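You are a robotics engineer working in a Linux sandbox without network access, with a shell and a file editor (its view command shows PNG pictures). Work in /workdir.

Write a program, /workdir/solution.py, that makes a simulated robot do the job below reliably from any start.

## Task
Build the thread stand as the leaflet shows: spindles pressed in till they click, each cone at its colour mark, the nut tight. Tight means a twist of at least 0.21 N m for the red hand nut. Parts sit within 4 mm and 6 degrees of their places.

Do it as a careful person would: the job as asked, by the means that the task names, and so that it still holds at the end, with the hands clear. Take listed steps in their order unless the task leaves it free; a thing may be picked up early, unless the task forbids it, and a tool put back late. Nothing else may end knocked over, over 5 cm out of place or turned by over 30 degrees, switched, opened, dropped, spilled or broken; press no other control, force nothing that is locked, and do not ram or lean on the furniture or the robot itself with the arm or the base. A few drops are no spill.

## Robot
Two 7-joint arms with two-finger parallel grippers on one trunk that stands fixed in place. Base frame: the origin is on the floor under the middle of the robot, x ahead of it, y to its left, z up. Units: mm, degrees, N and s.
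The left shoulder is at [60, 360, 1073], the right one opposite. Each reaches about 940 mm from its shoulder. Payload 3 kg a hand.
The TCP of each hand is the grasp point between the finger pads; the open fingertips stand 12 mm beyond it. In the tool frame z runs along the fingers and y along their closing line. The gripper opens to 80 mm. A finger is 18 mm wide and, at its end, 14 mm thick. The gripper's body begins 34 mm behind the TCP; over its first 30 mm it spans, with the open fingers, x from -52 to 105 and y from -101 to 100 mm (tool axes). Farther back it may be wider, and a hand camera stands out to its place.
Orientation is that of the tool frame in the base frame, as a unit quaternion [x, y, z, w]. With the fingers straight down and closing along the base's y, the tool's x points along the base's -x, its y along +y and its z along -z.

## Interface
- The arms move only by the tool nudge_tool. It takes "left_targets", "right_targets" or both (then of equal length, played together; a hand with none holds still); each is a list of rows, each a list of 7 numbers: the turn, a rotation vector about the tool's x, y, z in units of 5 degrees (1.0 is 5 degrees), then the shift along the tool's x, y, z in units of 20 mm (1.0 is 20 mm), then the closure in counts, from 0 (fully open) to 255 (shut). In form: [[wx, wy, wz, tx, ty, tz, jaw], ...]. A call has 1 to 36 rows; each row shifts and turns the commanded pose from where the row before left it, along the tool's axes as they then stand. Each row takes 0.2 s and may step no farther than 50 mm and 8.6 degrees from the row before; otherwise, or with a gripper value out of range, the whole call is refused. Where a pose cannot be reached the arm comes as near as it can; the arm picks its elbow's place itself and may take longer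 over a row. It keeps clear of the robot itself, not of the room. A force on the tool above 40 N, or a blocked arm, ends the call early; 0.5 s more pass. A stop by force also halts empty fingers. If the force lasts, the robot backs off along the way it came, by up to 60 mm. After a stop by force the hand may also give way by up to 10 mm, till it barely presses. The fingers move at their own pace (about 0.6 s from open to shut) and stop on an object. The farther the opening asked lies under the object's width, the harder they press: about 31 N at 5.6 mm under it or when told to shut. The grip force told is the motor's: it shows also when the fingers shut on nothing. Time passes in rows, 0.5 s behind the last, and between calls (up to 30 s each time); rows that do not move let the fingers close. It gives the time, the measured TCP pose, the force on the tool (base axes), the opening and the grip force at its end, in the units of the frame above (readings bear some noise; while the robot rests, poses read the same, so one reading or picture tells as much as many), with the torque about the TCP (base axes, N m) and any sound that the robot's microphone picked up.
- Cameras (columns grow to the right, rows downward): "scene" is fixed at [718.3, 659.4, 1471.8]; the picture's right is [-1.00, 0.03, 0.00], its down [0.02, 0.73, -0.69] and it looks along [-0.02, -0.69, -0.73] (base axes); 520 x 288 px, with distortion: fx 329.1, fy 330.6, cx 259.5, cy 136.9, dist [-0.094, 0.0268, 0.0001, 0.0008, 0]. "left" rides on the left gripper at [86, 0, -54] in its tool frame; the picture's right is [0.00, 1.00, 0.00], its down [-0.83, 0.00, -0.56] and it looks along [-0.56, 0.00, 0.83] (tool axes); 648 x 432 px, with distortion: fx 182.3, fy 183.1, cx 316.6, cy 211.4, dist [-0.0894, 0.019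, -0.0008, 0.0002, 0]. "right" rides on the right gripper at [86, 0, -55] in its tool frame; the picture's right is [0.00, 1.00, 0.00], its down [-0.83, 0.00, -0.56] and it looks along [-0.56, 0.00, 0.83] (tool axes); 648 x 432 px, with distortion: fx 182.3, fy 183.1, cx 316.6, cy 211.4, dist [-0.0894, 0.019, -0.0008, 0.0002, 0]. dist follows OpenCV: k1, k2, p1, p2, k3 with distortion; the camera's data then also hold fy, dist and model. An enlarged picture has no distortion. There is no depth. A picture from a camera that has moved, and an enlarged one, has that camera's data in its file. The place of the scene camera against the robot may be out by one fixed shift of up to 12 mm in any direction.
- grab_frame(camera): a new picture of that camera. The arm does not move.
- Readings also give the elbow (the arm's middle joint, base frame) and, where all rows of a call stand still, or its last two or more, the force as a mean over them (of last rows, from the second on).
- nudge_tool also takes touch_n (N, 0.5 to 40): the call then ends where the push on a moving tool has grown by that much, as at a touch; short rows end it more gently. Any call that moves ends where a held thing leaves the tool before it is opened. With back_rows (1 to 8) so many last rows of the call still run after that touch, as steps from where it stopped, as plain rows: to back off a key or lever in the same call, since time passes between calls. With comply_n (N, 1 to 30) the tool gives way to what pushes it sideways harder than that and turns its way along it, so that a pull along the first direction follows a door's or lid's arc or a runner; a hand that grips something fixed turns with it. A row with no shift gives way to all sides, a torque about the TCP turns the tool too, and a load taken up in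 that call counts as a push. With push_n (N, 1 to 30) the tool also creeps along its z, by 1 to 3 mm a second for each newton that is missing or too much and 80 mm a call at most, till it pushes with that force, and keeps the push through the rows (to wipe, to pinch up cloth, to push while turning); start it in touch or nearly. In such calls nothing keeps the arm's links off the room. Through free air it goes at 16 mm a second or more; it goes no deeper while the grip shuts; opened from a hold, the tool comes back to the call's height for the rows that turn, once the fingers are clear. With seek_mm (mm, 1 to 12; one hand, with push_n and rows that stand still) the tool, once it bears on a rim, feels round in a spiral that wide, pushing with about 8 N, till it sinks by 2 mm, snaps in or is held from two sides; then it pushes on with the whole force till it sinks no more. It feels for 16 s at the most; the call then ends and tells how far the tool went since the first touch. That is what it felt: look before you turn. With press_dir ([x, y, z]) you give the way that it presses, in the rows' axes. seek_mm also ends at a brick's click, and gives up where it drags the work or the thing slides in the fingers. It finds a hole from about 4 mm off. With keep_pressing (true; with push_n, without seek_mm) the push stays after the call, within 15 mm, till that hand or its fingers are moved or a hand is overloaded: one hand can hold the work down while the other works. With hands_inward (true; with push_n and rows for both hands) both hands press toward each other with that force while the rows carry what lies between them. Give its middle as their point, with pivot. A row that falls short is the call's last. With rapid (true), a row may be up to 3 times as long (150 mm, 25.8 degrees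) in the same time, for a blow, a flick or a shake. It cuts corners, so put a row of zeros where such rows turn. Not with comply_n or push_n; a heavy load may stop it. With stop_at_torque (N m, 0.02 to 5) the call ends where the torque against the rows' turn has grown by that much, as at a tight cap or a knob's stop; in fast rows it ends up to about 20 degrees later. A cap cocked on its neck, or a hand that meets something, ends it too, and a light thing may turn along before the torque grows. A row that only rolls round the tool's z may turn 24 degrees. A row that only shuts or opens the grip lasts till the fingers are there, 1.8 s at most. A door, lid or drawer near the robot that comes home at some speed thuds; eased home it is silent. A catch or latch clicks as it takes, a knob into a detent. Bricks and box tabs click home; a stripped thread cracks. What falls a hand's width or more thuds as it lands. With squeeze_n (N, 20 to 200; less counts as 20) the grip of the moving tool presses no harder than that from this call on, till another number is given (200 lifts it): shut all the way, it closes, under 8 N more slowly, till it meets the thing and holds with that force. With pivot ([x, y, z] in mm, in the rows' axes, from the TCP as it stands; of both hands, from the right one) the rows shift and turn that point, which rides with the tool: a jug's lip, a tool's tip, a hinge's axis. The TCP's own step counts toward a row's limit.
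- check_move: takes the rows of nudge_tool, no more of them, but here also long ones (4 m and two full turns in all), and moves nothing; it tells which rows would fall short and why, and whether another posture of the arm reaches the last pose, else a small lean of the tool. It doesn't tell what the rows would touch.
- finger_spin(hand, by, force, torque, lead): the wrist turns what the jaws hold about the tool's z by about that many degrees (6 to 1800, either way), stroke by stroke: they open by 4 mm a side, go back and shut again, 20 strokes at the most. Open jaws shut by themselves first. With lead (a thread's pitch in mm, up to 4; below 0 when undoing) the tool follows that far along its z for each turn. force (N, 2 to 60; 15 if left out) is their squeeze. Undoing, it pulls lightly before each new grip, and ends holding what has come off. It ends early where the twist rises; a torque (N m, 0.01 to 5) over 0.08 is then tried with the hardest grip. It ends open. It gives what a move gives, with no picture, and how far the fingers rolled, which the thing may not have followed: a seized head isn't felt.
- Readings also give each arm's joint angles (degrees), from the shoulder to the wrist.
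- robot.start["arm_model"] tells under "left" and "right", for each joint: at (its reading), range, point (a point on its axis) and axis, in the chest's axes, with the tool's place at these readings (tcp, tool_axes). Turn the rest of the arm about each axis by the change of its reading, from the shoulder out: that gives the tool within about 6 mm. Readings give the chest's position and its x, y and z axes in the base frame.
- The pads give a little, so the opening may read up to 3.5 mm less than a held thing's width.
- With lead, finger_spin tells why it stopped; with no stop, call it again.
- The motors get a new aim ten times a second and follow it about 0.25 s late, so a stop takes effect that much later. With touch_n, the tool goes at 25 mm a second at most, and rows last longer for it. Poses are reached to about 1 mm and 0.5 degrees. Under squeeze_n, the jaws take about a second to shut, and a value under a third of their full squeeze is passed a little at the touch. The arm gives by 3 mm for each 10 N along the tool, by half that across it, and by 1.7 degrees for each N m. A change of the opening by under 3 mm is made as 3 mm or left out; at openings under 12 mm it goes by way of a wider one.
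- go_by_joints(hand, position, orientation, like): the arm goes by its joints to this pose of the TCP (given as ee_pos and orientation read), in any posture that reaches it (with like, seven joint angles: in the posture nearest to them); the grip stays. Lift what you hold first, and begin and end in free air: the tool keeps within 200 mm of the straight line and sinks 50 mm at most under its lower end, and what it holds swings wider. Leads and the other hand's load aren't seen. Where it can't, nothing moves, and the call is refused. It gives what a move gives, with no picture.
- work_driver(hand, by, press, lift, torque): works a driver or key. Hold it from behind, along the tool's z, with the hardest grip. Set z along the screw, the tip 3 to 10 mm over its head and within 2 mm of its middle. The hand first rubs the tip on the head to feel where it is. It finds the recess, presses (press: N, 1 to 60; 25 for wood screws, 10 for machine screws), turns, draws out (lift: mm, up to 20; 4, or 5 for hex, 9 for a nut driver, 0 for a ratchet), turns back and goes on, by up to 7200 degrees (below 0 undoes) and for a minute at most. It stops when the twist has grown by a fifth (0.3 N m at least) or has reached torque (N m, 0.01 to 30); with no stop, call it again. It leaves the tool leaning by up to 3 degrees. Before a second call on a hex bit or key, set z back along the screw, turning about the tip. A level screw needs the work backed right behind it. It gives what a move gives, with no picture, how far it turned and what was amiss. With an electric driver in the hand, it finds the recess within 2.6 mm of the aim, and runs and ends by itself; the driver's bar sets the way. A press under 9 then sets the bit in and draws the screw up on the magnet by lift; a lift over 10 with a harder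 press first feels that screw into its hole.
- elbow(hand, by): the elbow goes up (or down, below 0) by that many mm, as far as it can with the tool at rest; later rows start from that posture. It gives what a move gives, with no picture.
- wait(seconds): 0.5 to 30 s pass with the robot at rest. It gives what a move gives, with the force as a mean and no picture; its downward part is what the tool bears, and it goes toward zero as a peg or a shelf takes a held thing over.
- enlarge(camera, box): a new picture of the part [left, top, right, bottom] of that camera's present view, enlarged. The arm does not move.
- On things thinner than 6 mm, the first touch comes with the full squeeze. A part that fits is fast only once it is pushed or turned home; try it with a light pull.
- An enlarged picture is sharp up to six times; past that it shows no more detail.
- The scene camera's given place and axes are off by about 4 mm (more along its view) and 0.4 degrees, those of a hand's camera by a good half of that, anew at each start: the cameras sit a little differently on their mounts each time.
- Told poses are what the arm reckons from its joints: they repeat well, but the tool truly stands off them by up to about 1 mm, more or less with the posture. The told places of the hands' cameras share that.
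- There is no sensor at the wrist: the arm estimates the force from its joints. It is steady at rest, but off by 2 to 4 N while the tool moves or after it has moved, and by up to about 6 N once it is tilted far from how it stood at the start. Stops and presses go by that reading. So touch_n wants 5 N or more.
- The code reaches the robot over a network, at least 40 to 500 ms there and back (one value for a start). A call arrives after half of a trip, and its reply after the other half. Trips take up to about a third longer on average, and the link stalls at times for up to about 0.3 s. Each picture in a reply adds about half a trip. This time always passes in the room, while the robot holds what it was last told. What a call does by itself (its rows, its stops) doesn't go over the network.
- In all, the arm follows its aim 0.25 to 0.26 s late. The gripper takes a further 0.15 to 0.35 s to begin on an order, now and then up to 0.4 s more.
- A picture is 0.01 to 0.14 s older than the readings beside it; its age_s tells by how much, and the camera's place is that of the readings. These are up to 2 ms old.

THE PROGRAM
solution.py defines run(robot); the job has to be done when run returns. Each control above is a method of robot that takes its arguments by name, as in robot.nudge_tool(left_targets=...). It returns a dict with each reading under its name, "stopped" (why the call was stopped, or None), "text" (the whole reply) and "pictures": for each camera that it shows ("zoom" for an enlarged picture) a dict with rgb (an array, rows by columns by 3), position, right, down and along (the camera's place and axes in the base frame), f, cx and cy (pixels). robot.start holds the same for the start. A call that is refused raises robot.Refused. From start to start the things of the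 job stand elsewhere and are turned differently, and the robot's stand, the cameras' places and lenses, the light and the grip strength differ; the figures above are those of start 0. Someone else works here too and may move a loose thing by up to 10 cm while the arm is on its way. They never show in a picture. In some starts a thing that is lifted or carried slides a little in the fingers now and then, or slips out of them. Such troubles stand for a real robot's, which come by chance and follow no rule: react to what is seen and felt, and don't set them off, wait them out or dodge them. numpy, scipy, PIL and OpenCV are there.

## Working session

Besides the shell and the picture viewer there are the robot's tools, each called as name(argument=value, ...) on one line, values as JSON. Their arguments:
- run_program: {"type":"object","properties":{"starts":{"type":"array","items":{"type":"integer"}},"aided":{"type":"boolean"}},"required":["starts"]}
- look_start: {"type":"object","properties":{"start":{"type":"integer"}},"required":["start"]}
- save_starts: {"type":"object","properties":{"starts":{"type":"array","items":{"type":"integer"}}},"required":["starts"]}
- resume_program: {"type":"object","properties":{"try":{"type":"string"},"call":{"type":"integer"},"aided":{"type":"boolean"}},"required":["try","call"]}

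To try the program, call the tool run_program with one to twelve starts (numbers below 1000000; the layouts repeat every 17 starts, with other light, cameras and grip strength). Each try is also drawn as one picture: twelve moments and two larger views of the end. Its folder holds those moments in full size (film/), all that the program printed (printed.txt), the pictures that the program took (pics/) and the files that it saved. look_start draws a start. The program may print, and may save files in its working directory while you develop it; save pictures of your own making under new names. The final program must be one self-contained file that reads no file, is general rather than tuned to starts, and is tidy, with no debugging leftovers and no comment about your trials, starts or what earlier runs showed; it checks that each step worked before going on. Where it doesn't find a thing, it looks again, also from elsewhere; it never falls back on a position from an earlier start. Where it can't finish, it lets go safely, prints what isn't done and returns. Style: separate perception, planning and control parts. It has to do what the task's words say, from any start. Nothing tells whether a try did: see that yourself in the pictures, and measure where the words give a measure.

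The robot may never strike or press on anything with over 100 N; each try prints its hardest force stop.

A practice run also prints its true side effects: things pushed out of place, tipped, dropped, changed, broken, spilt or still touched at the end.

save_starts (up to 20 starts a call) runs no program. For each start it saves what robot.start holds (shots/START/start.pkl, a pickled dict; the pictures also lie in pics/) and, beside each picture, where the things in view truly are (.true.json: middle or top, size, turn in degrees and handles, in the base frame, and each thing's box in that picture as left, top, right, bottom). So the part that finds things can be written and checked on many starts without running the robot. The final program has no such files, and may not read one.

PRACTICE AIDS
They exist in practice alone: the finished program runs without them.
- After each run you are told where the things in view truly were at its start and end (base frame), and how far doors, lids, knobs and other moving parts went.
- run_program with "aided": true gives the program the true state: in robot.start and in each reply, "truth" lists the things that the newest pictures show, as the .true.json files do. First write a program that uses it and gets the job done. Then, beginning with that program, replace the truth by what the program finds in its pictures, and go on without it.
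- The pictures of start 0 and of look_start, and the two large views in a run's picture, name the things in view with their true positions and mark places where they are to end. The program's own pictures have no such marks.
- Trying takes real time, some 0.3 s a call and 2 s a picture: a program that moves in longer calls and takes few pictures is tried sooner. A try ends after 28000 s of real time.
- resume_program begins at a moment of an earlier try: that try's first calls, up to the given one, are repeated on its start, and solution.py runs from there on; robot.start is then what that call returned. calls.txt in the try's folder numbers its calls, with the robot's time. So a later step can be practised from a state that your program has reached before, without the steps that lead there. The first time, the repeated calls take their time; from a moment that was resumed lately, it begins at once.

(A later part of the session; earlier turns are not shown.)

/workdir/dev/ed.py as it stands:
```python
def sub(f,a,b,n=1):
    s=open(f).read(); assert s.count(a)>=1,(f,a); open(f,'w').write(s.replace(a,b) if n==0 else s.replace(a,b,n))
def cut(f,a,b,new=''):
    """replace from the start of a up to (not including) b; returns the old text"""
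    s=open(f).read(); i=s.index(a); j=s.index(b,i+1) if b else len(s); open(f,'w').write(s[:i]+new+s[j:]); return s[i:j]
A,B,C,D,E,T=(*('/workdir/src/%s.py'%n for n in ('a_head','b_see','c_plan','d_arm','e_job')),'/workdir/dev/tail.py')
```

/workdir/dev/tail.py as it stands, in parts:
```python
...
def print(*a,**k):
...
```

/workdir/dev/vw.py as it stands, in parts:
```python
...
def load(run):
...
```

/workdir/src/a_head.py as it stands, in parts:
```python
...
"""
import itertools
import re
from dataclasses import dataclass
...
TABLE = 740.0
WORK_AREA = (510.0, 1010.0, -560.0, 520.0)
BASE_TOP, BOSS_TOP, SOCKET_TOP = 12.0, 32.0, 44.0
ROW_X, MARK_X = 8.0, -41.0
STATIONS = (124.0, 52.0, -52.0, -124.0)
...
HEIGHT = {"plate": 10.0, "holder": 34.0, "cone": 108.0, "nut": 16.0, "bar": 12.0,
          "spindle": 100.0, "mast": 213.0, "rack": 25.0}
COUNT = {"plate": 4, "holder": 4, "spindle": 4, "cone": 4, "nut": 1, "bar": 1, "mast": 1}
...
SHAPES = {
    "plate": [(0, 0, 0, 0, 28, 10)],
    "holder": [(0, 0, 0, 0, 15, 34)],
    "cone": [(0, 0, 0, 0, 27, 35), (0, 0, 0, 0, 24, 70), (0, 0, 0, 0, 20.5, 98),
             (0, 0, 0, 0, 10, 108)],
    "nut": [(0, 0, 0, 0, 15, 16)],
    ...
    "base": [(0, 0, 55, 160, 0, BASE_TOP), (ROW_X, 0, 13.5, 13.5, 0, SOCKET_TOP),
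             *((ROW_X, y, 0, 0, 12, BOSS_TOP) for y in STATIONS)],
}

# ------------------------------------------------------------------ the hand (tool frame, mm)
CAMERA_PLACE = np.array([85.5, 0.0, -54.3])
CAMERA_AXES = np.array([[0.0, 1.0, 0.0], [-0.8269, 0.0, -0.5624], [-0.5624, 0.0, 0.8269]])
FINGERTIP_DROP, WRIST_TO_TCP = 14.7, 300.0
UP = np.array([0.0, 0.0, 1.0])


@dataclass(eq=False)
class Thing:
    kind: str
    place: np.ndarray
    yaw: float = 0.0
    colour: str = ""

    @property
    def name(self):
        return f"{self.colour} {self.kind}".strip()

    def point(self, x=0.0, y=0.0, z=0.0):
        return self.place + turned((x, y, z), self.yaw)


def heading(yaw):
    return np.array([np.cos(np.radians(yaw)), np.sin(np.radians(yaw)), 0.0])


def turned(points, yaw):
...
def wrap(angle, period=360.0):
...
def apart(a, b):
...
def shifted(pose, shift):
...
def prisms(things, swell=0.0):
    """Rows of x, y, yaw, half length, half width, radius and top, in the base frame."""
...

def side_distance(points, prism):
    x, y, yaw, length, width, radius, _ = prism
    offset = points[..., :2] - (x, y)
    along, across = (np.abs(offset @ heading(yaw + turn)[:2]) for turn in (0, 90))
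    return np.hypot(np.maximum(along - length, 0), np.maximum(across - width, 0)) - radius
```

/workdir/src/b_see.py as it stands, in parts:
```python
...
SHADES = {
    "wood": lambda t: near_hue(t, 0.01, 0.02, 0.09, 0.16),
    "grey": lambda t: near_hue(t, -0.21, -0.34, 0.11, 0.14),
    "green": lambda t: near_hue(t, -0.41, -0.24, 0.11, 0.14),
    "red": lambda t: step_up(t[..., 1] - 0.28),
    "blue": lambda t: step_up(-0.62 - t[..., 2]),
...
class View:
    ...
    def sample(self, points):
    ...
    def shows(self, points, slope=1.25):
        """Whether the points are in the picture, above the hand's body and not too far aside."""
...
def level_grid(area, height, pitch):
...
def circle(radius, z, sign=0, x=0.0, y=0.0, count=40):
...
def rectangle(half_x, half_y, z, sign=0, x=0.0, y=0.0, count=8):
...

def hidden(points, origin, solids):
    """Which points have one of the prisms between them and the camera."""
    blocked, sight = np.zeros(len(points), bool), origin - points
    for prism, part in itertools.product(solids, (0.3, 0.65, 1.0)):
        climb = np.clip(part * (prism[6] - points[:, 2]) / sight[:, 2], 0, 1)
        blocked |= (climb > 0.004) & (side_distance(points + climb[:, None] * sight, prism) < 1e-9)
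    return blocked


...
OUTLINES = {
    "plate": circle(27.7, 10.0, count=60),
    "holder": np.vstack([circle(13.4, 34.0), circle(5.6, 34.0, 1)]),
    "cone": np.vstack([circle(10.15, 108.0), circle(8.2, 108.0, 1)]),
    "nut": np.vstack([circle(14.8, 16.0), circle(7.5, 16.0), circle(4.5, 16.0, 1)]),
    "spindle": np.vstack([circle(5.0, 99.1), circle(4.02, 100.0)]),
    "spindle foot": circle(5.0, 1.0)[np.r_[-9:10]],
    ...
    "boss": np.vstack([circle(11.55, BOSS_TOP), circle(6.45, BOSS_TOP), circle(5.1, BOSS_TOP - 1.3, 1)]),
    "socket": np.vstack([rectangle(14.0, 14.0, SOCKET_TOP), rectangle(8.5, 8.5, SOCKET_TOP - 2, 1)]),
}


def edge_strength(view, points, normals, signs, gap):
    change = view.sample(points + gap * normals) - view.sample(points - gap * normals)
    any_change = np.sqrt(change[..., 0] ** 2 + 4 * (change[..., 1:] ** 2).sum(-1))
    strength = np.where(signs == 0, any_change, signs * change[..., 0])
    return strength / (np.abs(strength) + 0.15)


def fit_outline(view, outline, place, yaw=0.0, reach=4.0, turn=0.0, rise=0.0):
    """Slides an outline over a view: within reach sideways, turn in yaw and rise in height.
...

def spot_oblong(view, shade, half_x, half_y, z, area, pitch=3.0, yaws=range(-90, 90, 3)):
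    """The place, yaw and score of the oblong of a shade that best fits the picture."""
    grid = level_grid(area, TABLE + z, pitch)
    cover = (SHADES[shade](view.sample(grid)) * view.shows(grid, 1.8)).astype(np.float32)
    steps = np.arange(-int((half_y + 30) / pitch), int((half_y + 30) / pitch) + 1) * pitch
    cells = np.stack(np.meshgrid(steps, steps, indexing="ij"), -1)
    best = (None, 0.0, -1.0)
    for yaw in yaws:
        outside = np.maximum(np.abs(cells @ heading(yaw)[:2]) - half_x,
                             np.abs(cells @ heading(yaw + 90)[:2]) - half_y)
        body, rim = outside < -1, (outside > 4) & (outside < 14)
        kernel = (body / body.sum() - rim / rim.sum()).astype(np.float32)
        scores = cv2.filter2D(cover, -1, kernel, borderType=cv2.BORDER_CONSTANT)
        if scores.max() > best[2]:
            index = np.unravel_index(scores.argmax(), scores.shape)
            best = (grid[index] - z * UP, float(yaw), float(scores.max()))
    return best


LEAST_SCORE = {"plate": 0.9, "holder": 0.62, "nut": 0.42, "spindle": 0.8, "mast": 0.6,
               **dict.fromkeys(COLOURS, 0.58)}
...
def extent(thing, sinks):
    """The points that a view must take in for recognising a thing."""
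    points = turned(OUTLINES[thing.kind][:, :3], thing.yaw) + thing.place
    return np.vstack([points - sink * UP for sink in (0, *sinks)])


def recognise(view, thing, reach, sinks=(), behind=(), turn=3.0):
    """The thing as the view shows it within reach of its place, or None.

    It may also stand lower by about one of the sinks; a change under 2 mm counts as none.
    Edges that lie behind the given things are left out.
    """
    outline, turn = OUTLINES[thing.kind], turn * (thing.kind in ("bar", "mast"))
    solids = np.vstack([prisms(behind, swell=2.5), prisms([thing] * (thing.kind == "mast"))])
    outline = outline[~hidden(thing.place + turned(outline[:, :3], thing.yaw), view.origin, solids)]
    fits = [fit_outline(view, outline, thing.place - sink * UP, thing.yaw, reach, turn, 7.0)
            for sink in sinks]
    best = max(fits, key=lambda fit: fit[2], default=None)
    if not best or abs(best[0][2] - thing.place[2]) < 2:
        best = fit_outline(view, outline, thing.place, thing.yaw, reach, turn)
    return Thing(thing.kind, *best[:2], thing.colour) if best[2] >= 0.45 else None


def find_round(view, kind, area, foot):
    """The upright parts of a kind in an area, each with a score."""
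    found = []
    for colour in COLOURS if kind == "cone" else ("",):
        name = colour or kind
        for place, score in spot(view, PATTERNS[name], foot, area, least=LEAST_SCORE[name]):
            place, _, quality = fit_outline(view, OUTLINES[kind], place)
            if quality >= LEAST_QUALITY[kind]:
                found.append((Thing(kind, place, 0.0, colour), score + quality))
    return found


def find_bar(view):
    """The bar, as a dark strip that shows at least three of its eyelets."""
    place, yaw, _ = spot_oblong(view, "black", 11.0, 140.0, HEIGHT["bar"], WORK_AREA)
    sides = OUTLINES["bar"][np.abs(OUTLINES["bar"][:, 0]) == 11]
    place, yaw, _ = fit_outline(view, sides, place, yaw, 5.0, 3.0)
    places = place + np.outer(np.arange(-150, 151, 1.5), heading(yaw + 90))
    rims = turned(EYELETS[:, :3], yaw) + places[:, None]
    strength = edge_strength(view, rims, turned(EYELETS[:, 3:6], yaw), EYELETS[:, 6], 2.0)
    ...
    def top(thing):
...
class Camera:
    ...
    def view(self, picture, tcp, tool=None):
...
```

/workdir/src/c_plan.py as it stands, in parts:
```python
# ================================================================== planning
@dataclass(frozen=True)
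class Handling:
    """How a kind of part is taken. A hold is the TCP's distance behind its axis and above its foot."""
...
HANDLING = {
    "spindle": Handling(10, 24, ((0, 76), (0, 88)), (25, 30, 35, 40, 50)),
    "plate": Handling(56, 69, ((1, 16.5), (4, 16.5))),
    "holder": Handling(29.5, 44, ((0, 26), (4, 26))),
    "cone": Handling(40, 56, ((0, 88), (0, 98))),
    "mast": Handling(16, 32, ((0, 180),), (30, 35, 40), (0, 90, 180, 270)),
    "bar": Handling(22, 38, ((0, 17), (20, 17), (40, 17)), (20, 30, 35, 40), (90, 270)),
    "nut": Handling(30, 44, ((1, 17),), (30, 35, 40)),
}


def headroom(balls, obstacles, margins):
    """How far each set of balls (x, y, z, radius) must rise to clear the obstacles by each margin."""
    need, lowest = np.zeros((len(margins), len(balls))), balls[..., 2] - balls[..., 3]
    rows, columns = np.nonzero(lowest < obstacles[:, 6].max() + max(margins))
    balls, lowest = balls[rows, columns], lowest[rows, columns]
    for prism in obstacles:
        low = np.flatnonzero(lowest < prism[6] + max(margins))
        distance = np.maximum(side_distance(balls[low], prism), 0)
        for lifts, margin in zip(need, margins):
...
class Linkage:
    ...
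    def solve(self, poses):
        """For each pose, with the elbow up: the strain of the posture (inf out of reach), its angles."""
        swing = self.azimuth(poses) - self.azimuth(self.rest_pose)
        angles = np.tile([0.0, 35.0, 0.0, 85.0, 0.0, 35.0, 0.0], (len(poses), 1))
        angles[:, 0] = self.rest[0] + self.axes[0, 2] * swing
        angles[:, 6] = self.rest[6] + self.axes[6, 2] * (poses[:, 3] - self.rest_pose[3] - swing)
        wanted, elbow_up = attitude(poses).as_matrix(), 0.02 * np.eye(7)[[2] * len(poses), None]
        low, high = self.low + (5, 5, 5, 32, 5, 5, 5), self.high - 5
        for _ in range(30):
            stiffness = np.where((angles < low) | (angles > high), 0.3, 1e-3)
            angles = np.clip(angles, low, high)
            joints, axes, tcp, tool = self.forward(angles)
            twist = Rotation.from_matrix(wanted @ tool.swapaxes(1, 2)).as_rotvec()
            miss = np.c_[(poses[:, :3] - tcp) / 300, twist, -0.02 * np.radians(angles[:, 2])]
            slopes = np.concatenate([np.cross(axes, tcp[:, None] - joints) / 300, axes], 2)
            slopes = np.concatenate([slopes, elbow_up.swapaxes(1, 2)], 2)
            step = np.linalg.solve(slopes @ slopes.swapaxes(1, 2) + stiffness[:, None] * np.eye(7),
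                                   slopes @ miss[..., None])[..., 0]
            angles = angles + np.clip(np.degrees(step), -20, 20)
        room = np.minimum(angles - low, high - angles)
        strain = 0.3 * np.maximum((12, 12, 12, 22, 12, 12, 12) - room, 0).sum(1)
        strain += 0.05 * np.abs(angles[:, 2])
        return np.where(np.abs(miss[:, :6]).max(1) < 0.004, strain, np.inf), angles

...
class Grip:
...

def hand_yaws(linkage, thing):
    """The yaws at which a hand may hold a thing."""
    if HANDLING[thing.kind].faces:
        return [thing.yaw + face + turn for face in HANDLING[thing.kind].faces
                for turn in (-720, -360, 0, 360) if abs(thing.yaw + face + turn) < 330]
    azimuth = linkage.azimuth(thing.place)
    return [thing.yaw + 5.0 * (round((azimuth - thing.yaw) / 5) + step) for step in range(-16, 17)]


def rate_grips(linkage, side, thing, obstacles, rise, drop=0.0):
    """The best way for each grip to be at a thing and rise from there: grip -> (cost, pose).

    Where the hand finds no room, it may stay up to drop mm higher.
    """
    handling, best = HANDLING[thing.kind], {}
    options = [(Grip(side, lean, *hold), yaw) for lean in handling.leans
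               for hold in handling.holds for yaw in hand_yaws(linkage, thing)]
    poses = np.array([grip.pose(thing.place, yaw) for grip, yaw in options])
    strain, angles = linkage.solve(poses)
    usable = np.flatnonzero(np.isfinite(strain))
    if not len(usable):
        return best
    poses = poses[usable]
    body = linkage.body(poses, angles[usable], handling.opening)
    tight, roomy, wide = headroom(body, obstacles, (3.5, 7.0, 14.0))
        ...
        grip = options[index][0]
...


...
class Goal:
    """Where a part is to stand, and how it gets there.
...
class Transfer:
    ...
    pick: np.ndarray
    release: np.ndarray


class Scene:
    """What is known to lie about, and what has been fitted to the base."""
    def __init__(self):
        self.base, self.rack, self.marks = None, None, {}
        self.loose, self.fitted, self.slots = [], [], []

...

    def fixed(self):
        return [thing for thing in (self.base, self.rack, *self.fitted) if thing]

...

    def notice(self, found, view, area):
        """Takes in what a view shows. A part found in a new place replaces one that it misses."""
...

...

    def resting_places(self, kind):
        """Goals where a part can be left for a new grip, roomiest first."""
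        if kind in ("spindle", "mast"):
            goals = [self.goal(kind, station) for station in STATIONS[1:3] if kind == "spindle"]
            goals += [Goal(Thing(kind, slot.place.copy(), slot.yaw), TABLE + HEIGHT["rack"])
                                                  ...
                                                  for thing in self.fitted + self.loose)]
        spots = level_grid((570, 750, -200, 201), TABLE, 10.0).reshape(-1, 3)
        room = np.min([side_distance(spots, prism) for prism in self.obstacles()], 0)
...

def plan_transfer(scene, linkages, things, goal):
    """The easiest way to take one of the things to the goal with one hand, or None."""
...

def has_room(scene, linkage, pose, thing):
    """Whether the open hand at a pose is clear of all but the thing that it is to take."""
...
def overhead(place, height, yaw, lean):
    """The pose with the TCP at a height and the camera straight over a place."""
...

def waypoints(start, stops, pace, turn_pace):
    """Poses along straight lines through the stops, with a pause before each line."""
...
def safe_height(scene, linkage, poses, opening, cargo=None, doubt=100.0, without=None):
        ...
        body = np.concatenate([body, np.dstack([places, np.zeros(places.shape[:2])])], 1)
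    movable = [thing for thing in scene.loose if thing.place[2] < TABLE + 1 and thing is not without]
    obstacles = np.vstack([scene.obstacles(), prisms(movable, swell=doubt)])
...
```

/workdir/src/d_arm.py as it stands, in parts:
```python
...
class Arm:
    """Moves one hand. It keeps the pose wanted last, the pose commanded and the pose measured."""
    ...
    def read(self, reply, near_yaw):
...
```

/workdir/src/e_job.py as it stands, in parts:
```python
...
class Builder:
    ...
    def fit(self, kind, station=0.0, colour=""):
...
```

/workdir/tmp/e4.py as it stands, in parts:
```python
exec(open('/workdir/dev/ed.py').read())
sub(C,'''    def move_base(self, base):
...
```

View /workdir/tmp/m.png

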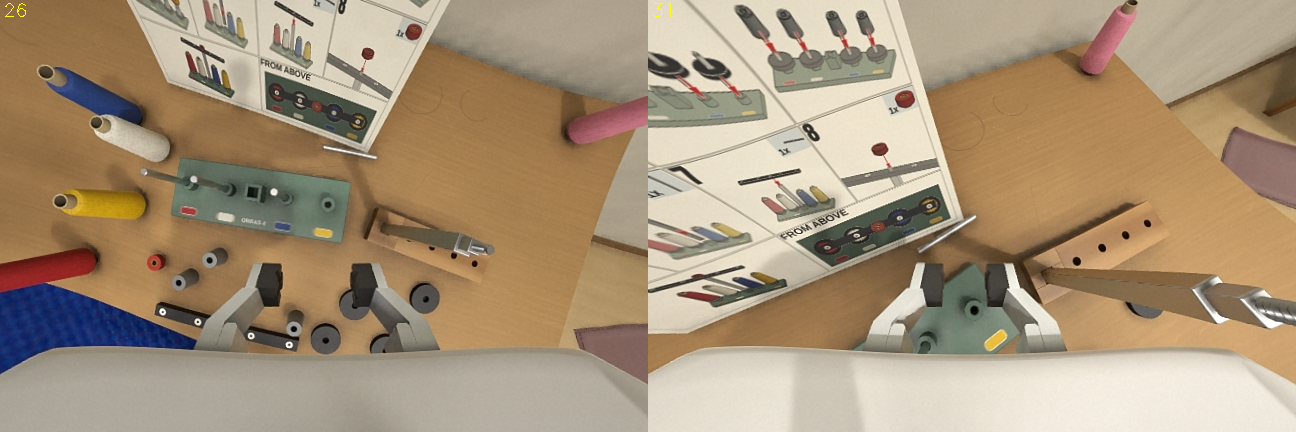

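```bash
cd /workdir && grep "see.*spindle \[[89].* 745" runs/021_start8/log.txt | tail -3 | sed -E "s/  +/ /g" | cut -c1-100; python3 - <<'E'
import json,glob,collections
N=collections.defaultdict(list)
for n in range(17):
    S={}
    for f in glob.glob(f'/workdir/shots/{n}/pics/*.true.json'):
        for t in json.load(open(f))['things']: S[t['name']]=t
    for k,t in S.items(): N[k].append(t)
for k,v in N.items():
    if not any(w in k for w in ('plate','holder','thread cone')): print(k,len(v),v[0]['size'],[ (min(t['centre'][i] for t in v),max(t['centre'][i] for t in v)) for i in range(3)],(min(t['yaw'] for t in v),max(t['yaw'] for t in v)))
    else: print(k,v[0]['size'])
E
cat > tmp/q.py <<'E'
import pickle
exec(''.join(open(f'/workdir/src/{n}.py').read() for n in ('a_head','b_see','c_plan','d_arm')))
s=pickle.load(open(f'shots/0/start.pkl','rb'))
class R: start=s
a=Arm(R,'left')
for lean,z in ((-25,757),(70,828),(65,845),(70,775)):
    print('lean',lean,'z',z,' rows y=-120,0,150,300; cols x=560..910; feasible yaw runs')
    for y in (-120,0,150,300):
        out=[]
        for x in (560,630,700,770,840,910):
            Y=np.arange(-90,300,15.); st,an=a.linkage.solve(np.array([(x,y,z,w,lean) for w in Y],float))
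            ok=np.r_[False,(st<8)&(an[:,1]>3),False]; r=np.flatnonzero(np.diff(ok)).reshape(-1,2)
            out.append(','.join('%d..%d'%(Y[i],Y[j-1]) for i,j in r) or '-')
        print('  ',y,' | '.join(out))
E
python3 tmp/q.py
```

```text
 see 28 spindle [904.5 -82.3 745. ] d None q 0.34 []
stand base 17 [320.0, 110.0, 44.0] [(760.0, 822.0), (-3.0, 26.0), (762.0, 762.0)] (-102.0, -80.0)
black cone plate [56.0, 56.0, 10.0]
cone holder [33.0, 31.0, 34.0]
red thread cone [54.0, 54.0, 108.0]
white thread cone [54.0, 54.0, 108.0]
blue thread cone [54.0, 54.0, 108.0]
yellow thread cone [54.0, 54.0, 108.0]
square mast 17 [16.0, 16.0, 213.0] [(808.0, 893.0), (-266.0, -198.0), (851.0, 851.0)] (-112.0, -74.0)
thread guide bar 17 [280.0, 22.0, 12.0] [(551.0, 621.0), (-70.0, 65.0), (746.0, 746.0)] (-98.0, -82.0)
spindle 17 [10.0, 10.0, 100.0] [(813.0, 876.0), (-310.0, -241.0), (795.0, 795.0)] (-112.0, -74.0)
lean -25 z 757  rows y=-120,0,150,300; cols x=560..910; feasible yaw runs
   -120 -90..255 | 30..240 | 75..225 | 120..165 | - | -
   0 -90..270 | -75..270 | 30..255 | 75..225 | 135..165 | -
   150 -90..285 | -75..285 | -60..285 | 45..270 | 90..240 | -
   300 -75..285 | -75..285 | -60..285 | 30..285 | 90..255 | 150..210
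lean 70 z 828  rows y=-120,0,150,300; cols x=560..910; feasible yaw runs
   -120 -15..60,210..270 | -15..45,240..270 | -60..-60,-15..30,255..270 | -45..-45,-15..15,270..285 | - | -
   0 -75..-75,0..90,195..270 | 0..75,225..255 | -60..-60,0..60,240..285 | 0..45,255..285 | -15..-15,15..30,285..285 | -
   150 15..285 | -60..-60,15..105,210..285 | 30..90,240..270 | -45..-45,15..15,45..75,255..285 | 15..60,270..285 | -15..-15,15..30
   300 -60..-60,30..285 | 30..135,210..285 | -45..-45,30..105,240..285 | 30..30,60..90,255..285 | -30..-30,30..75,285..285 | -15..-15,15..45
lean 65 z 845  rows y=-120,0,150,300; cols x=560..910; feasible yaw runs
   -120 -75..-75,-15..60,210..285 | -15..45,225..285 | -60..-60,15..30,255..285 | -45..15,270..285 | - | -
   0 -75..-75,0..90,195..285 | 0..75,225..285 | -60..-60,30..60,240..270 | -45..-45,0..45,255..285 | -45..30,285..285 | -
   150 15..285 | -60..-60,15..120,210..285 | 15..90,225..285 | -45..-45,15..75,255..285 | 15..60,270..285 | -30..30
   300 -60..-60,30..285 | 30..30,60..150,195..285 | -45..-45,30..120,240..285 | 30..90,255..285 | -30..-30,15..75,285..285 | -15..45
lean 70 z 775  rows y=-120,0,150,300; cols x=560..910; feasible yaw runs
   -120 -15..60,225..270 | -15..45,240..270 | -60..-60,-15..30,255..285 | 0..15,285..285 | - | -
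   0 -75..-75,0..90,210..270 | 0..75,225..255,285..285 | -60..-60,0..60,240..285 | 15..45,270..285 | 0..15,285..285 | -
   150 -75..-75,15..135,180..285 | -60..-60,15..105,210..285 | 15..90,240..270 | -45..-45,15..15,45..60,255..285 | 15..45,285..285 | 15..15
   300 -60..-60,30..285 | 30..135,210..285 | -45..-45,30..105,240..285 | 60..90,270..285 | -30..-30,45..60,285..285 | 30..45
```

```bash
cd /workdir
cp -r src tmp/src_021 && cat > tmp/e5.py <<'E'
exec(open('/workdir/dev/ed.py').read())
# ---------------- kit
sub(A,'''"spindle": 100.0, "mast": 213.0, "rack": 25.0}''','''"spindle": 100.0, "mast": 213.0, "rack": 25.0,
          "fallen spindle": 10.0, "fallen holder": 32.0, "fallen cone": 54.0, "fallen mast": 16.0}''')
sub(A,'''             *((ROW_X, y, 0, 0, 12, BOSS_TOP) for y in STATIONS)],
}
''','''             *((ROW_X, y, 0, 0, 12, BOSS_TOP) for y in STATIONS)],
    "fallen spindle": [(0, 0, 50, 5, 0, 10)],
    "fallen holder": [(0, 0, 17, 16, 0, 32)],
    "fallen cone": [(-36, 0, 18, 27, 0, 53), (0, 0, 18, 23.5, 0, 47), (36, 0, 18, 20, 0, 40)],
    "fallen mast": [(0, 0, 107, 8, 0, 16)],
}

# Parts that can fall over: the radius at the foot, and the degrees by which the side tapers.
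# A fallen part's place is under its middle, and its yaw points from its foot to its top.
TAPERS = {"spindle": (5.0, 0.0), "holder": (16.0, 4.4), "cone": (27.0, 5.5), "mast": (8.0, 0.0)}
''')
sub(A,'''    def point(self, x=0.0''','''    @property
    def part(self):
        return self.kind.split()[-1]

    def point(self, x=0.0''')
sub(A,'''def heading(yaw):''','''def radius_at(kind, height):
    radius, taper = TAPERS[kind]
    return radius - height * np.sin(np.radians(taper))


def heading(yaw):''')
# ---------------- perception
sub(B,'''def hidden(points''','''def flanks(kind, start, end, count, radius=None):
    """Both sides of a fallen part, between two distances from its foot."""
    return np.array([(s - HEIGHT[kind] / 2, side * (radius or radius_at(kind, s)), radius_at(kind, s),
                      0, side, 0, 0) for s in np.linspace(start, end, count) for side in (1, -1)])


def rim(kind, s, start, end, count):
    """A line across a fallen part at a distance s from its foot, on both sides of its axis."""
    return np.array([(s - HEIGHT[kind] / 2, side * y, radius_at(kind, s), 1, 0, 0, 0)
                     for y in np.linspace(start, end, count) for side in (1, -1)])


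def hidden(points''')
sub(B,'''    "spindle": np.vstack([circle(5.0, 99.1)''','''    "seated holder": circle(16.5, 0.0),
    "spindle": np.vstack([circle(5.0, 99.1)''')
sub(B,'''rectangle(8.5, 8.5, SOCKET_TOP - 2, 1)]),
''','''rectangle(8.5, 8.5, SOCKET_TOP - 2, 1)]),
    "fallen spindle": np.vstack([flanks("spindle", 3, 97, 20), rim("spindle", 0, 0.4, 3.2, 5),
                                 rim("spindle", 100, 0.4, 3.2, 5)]),
    "fallen holder": np.vstack([flanks("holder", 3, 31, 14), rim("holder", 0, 1, 14, 7),
                                rim("holder", 34, 1, 11, 7)]),
    "fallen cone": np.vstack([flanks("cone", 6, 92, 20), flanks("cone", 100, 106, 4, 10.0),
                              rim("cone", 0, 2, 23, 6), rim("cone", 108, 1, 8, 4)]),
    "fallen mast": np.vstack([flanks("mast", 4, 185, 20), flanks("mast", 191, 198, 4, 5.5),
                              flanks("mast", 202, 211, 4, 4.0), rim("mast", 0, 0.5, 6.5, 5)]),
''')
cut(B,'def spot_oblong(','LEAST_SCORE =','''def spot_oblong(view, shade, half_x, half_y, z, area, pitch=3.0, known=()):
    """The place, yaw and score of the oblong of a shade that fits best, the known things apart."""
    grid = level_grid(area, TABLE + z, pitch)
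    cover = (SHADES[shade](view.sample(grid)) * view.shows(grid, 1.8)).astype(np.float32)
    marked = cover > 0.05
    cover[marked] *= ~hidden(grid[marked], view.origin, prisms(known, swell=4.0))
    steps = np.arange(-int((half_y + 30) / pitch), int((half_y + 30) / pitch) + 1) * pitch
    cells = np.stack(np.meshgrid(steps, steps, indexing="ij"), -1)
    best = (None, 0.0, -1.0)
    for yaw in range(-90, 90, 3):
        outside = np.maximum(np.abs(cells @ heading(yaw)[:2]) - half_x,
                             np.abs(cells @ heading(yaw + 90)[:2]) - half_y)
        body, edge = outside < -1, (outside > 4) & (outside < 14)
        kernel = (body / body.sum() - edge / edge.sum()).astype(np.float32)
        scores = cv2.filter2D(cover, -1, kernel, borderType=cv2.BORDER_CONSTANT)
        if scores.max() > best[2]:
            index = np.unravel_index(scores.argmax(), scores.shape)
            best = (grid[index] - z * UP, float(yaw), float(scores.max()))
    return best


''')
cut(B,'def recognise(','def find_round(','''def recognise(view, thing, reach, sinks=(), behind=(), turn=3.0):
    """The thing as the view shows it within reach of its place, or None.

    It may also stand lower by about one of the sinks, if that fits clearly better.
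    Edges that lie behind the given things are left out.
    """
    outline, turn = OUTLINES[thing.kind], turn * (thing.kind in ("bar", "mast"))
    solids = np.vstack([prisms(behind, swell=2.5), prisms([thing] * (thing.kind == "mast"))])
    outline = outline[~hidden(thing.place + turned(outline[:, :3], thing.yaw), view.origin, solids)]
    level = fit_outline(view, outline, thing.place, thing.yaw, reach, turn)
    fits = [fit_outline(view, outline, thing.place - sink * UP, thing.yaw, reach, turn, 7.0)
            for sink in sinks]
    fits = [fit for fit in fits if abs(fit[0][2] - thing.place[2]) > 2 and fit[2] > level[2] + 0.04]
    place, yaw, quality = max([level, *fits], key=lambda fit: fit[2])
    return Thing(thing.kind, place, yaw, thing.colour) if quality >= 0.45 else None


def spot_fallen(view, kind, colour, area, known):
    """The likeliest place in an area for a part that lies on its side, or None."""
    radius = radius_at(kind, HEIGHT[kind] / 2)
    place, yaw, score = spot_oblong(view, colour or ("grey" if kind == "holder" else "light"), radius,
                                    0.47 * HEIGHT[kind], radius, area, 2.0, known)
    return Thing(f"fallen {kind}", place, yaw + 90, colour) if score > 0.25 else None


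def recognise_fallen(view, guess):
    """A fallen part from straight above: which way it points, and how high it lies."""
    outline = OUTLINES[guess.kind]
    step = 15 if guess.part == "holder" else 180
    fits = [fit_outline(view, outline, guess.place + rise * UP, guess.yaw + turn, 9.0, min(step / 2, 5.0))
            for turn in range(0, 360, step) for rise in (0.0, BASE_TOP, HEIGHT["rack"])]
    place, yaw, quality = max(fits, key=lambda fit: fit[2] - 0.04 * (fit[0][2] > TABLE))
    return Thing(guess.kind, place, wrap(yaw), guess.colour) if quality >= 0.5 else None


''')
sub(B,'''    return np.vstack([points - sink * UP for sink in (0, *sinks)])''','''    return np.vstack([points - sink * UP for sink in (0, *sinks)])''')
# ---------------- planning
sub(C,'''    "nut": Handling(30, 44, ((1, 17),), (30, 35, 40)),
}
''','''    "nut": Handling(30, 44, ((1, 17),), (30, 35, 40)),
}

# A fallen part is taken this far from its foot, by a hand that leans back and then tips it up.
RIGHTING_HOLDS = {"spindle": 72.0, "holder": 20.0, "cone": 80.0, "mast": 135.0}
RIGHTING_LEAN = -24.0

# Prisms to keep out of near a fallen part: the table, and the slope behind the work area.
SURROUNDINGS = np.array([(700, 0, 0, 900, 900, 0, TABLE - 3),
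                         *((1040 + rise / 2, 0, 0, 100, 300, 0, TABLE + rise + 30)
                           for rise in range(0, 270, 30))])
''')
cut(C,'def rate_grips(','@dataclass\nclass Goal','''def rate_poses(linkage, poses, opening, obstacles, rise):
    """The cost of being at each pose and rising from there, and how much higher the hand has room."""
    cost, angles = linkage.solve(poses)
    usable, lift = np.isfinite(cost), np.full(len(poses), np.inf)
    if usable.any():
        poses = poses[usable]
        tight, roomy, wide = headroom(linkage.body(poses, angles[usable], opening), obstacles, (3.5, 7, 14))
        cost[usable] = (np.maximum(cost[usable], linkage.solve(shifted(poses, rise * UP))[0])
                        + 0.12 * tight + 2.0 * (roomy > tight + 4) + 1.0 * (wide > tight + 11)
                        + 0.015 * np.abs(poses[:, 3] - linkage.azimuth(poses)))
        lift[usable] = tight
    return cost, lift


def rate_grips(linkage, side, thing, obstacles, rise, drop=0.0, handling=None):
    """The best way for each grip to be at a thing and rise from there: grip -> (cost, pose).

    Where the hand finds no room, it may stay up to drop mm higher.
    """
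    handling, best = handling or HANDLING[thing.kind], {}
    options = [(Grip(side, lean, *hold), yaw) for lean in handling.leans
               for hold in handling.holds for yaw in hand_yaws(linkage, thing, handling.faces)]
    poses = np.array([grip.pose(thing.place, yaw) for grip, yaw in options])
    costs, lifts = rate_poses(linkage, poses, handling.opening, obstacles, rise)
    for (grip, _), pose, cost, lift in zip(options, poses, costs, lifts):
        cost += 0.1 * abs(grip.behind) + 0.5 * handling.holds.index((grip.behind, grip.above))
        if lift <= drop and cost < best.get(grip, (np.inf,))[0]:
            best[grip] = (cost, shifted(pose, lift * UP))
    return best


''')
cut(C,'def hand_yaws(','def rate_poses(','''def hand_yaws(linkage, thing, faces):
    """The yaws at which a hand may hold a thing by these faces, or by any side if it has none."""
    if faces:
        return [thing.yaw + face + turn for face in faces
                for turn in (-720, -360, 0, 360) if abs(thing.yaw + face + turn) < 330]
    azimuth = linkage.azimuth(thing.place)
    return [thing.yaw + 5.0 * (round((azimuth - thing.yaw) / 5) + step) for step in range(-16, 17)]


''')
sub(C,'''        strain += 0.05 * np.abs(angles[:, 2])
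''','''        strain += 0.05 * np.abs(angles[:, 2]) + 0.15 * np.maximum(5 - angles[:, 1], 0)
''')
sub(C,"self.loose, self.fitted, self.slots = [], [], []","self.loose, self.fallen, self.fitted, self.slots = [], [], [], []")
cut(C,'    def fixed(self):','    def notice(','''    def things(self):
        return [*filter(None, (self.base, self.rack)), *self.fitted, *self.loose, *self.fallen]

    def obstacles(self, without=None):
        return prisms([thing for thing in self.things() if thing is not without])

''')
sub(C,'''goals = [self.goal(kind, station) for station in STATIONS[1:3] if kind == "spindle"]''','''goals = [self.goal(kind, station) for station in sorted(STATIONS, key=abs) if kind == "spindle"]''')
cut(C,'''        spots = level_grid((570''','def plan_transfer(','''        return [Goal(Thing(kind, spot), TABLE) for spot in self.free_spots(area, HANDLING[kind].width / 2 + 6)]

    def free_spots(self, area, least_room):
        spots = level_grid(area, TABLE, 10.0).reshape(-1, 3)
        room = np.min([side_distance(spots, prism) for prism in self.obstacles()], 0)
        merit, found = np.minimum(room, 65 + least_room) - 0.04 * np.abs(spots[:, 1]), []
        merit[room < least_room] = -np.inf
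        while len(found) < 12 and np.isfinite(merit.max()):
            found.append(spots[merit.argmax()])
            merit[np.linalg.norm(spots - found[-1], axis=1) < 40] = -np.inf
        return found


''')
sub(C,"def resting_places(self, kind):","def resting_places(self, kind, area=(570, 750, -200, 201)):")
sub(C,'''def has_room(''','''def righting_pick(scene, linkage, thing):
    """The cost and pose for taking a fallen part so that the hand can tip it upright."""
    s = RIGHTING_HOLDS[thing.part]
    place = thing.point(s - HEIGHT[thing.part] / 2, 0.0, max(radius_at(thing.part, s), LOWEST_TCP))
    poses = np.array([(*place, yaw, RIGHTING_LEAN) for yaw in hand_yaws(linkage, thing, (0,))])
    obstacles = np.vstack([scene.obstacles(thing), SURROUNDINGS])
    costs, lifts = rate_poses(linkage, poses, HANDLING[thing.part].opening, obstacles, 100)
    costs[lifts > 2] = np.inf
    return costs.min(), poses[costs.argmin()]


def plan_righting(scene, linkages, thing):
    """A transfer that stands a fallen part up at a resting place, or None."""
    kind, best, least = thing.part, None, 14.0
    usual, obstacles = HANDLING[kind], np.vstack([scene.obstacles(thing), SURROUNDINGS])
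    steep = Handling(usual.width, usual.opening, ((0, RIGHTING_HOLDS[kind]),),
                     (RIGHTING_LEAN + 90 + TAPERS[kind][1],), usual.faces)
    goals = scene.resting_places(kind, (570, 880, -400, 401))
    for side, linkage in linkages.items():
        pick_cost, pick = righting_pick(scene, linkage, thing)
        for goal in goals if pick_cost < least else ():
            releases = rate_grips(linkage, side, goal.thing, obstacles, 60, 22 * (kind == "holder"), steep)
            for grip, (cost, release) in releases.items():
                cost += pick_cost + 0.01 * abs(release[3] - pick[3]) + 3 * (goal.mouth == TABLE + HEIGHT["rack"])
                if cost < least:
                    best, least = Transfer(thing, goal, grip, pick, release, usual.opening), cost
    return best


def fetching_picks(scene, linkage, side, thing):
    """Ways to take a fallen part as it lies, easiest first: (cost, grip, pose, opening, face).

    The hand may stand askew, as the part turns into line when the fingers close.
    """
    kind, found = thing.part, []
    obstacles = np.vstack([scene.obstacles(), SURROUNDINGS])
    for skew, along in itertools.product((0, 20, -20, 38, -38, 52, -52), (0.0, 0.25, -0.25)):
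        s = HEIGHT[kind] * (0.5 + along)
        slant, radius = np.radians(abs(skew)), radius_at(kind, s)
        opening = 2 * radius / np.cos(slant) + 18 * np.tan(slant) + 18
        if opening > 80 or (along and kind == "holder"):
            continue
        height = max(radius + 5, LOWEST_TCP)
        place = thing.point(along * HEIGHT[kind], 0.0, height)
        poses = np.array([(*place, yaw, lean) for lean in (0, 15, 30, 45)
                          for yaw in hand_yaws(linkage, thing, (skew, 180 + skew))])
        for pose, cost, lift in zip(poses, *rate_poses(linkage, poses, opening, obstacles, 100)):
            face = 180 * (abs(wrap(pose[3] - thing.yaw)) > 90)
            grip = Grip(side, pose[4], along * HEIGHT[kind] * (1 if face else -1), height)
            if lift <= 2 and cost < 14:
                found.append((cost + 0.05 * abs(skew) + 4 * abs(along), grip, pose, opening, face))
    return sorted(found, key=lambda way: way[0])


def plan_fetch(scene, linkages, thing):
    """A transfer that lays a fallen part down where it can be stood up, or None."""
    ways = sorted((way for side, linkage in linkages.items()
                   for way in fetching_picks(scene, linkage, side, thing)[:6]), key=lambda way: way[0])
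    others = copy.copy(scene)
    others.fallen = [other for other in scene.fallen if other is not thing]
    spots = others.free_spots((560, 760, -400, 401), TAPERS[thing.part][0] + 12) if ways else ()
    for spot, yaw in itertools.product(spots, (45, -45, 0, 90, -90, 135, -135, 180)):
        laid = Thing(thing.kind, spot, yaw, thing.colour)
        outline = spot + turned(underside(thing.kind), yaw)
        if (min(side_distance(outline, prism).min() for prism in others.obstacles()) < 12
                or outline[:, 0].min() < WORK_AREA[0] + 15
                or min(righting_pick(others, linkage, laid)[0] for linkage in linkages.values()) > 6
                or not plan_righting(others, linkages, laid)):
            continue
        for _, grip, pick, opening, face in ways:
            same = Handling(0, HANDLING[thing.part].opening + 10, ((grip.behind, grip.above),), (grip.lean,), (face,))
            release = rate_grips(linkages[grip.side], grip.side, laid, others.obstacles(), 100, 0, same).get(grip)
            if release and release[0] < 8:
                return Transfer(thing, Goal(laid, TABLE), grip, pick, release[1], opening)
    return None


def has_room(''')
sub(C,'''    release: np.ndarray

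''','''    release: np.ndarray
    opening: float = 0.0

''')
sub(C,'''def waypoints(''','''def plan_look(linkage, place, height):
    """The easiest pose with the camera straight over a place."""
    azimuth = linkage.azimuth(place)
    poses = np.array([overhead(place, height, azimuth + turn, lean)
                      for lean in (35, 25, 45, 15, 5) for turn in (0, 25, -25)])
    return poses[np.argmin(linkage.solve(poses)[0] + 0.1 * np.arange(len(poses)))]


def waypoints(''')
sub(A,"FINGERTIP_DROP, WRIST_TO_TCP = 14.7, 300.0","FINGERTIP_DROP, LOWEST_TCP, WRIST_TO_TCP = 14.7, 16.0, 300.0")
sub(A,"import itertools\n","import copy\nimport itertools\n")
sub(A,'''def side_distance(''','''def underside(kind):
    """Points over the underside of a thing, from the middle of its foot."""
    def span(middle, half):
        return middle + np.linspace(-half, half, int(half / 7) + 2)

    return np.array([point for x, y, length, width, radius, _ in SHAPES[kind]
                     for point in itertools.product(span(x, length + radius), span(y, width + radius), [0.0])])


def side_distance(''')
sub(C,"movable = [thing for thing in scene.loose if thing.place[2] < TABLE + 1 and thing is not without]","movable = [thing for thing in scene.loose + scene.fallen\n               if thing.place[2] < TABLE + 1 and thing is not without]")
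E
python3 tmp/e5.py && echo ok
```

```text
ok
```

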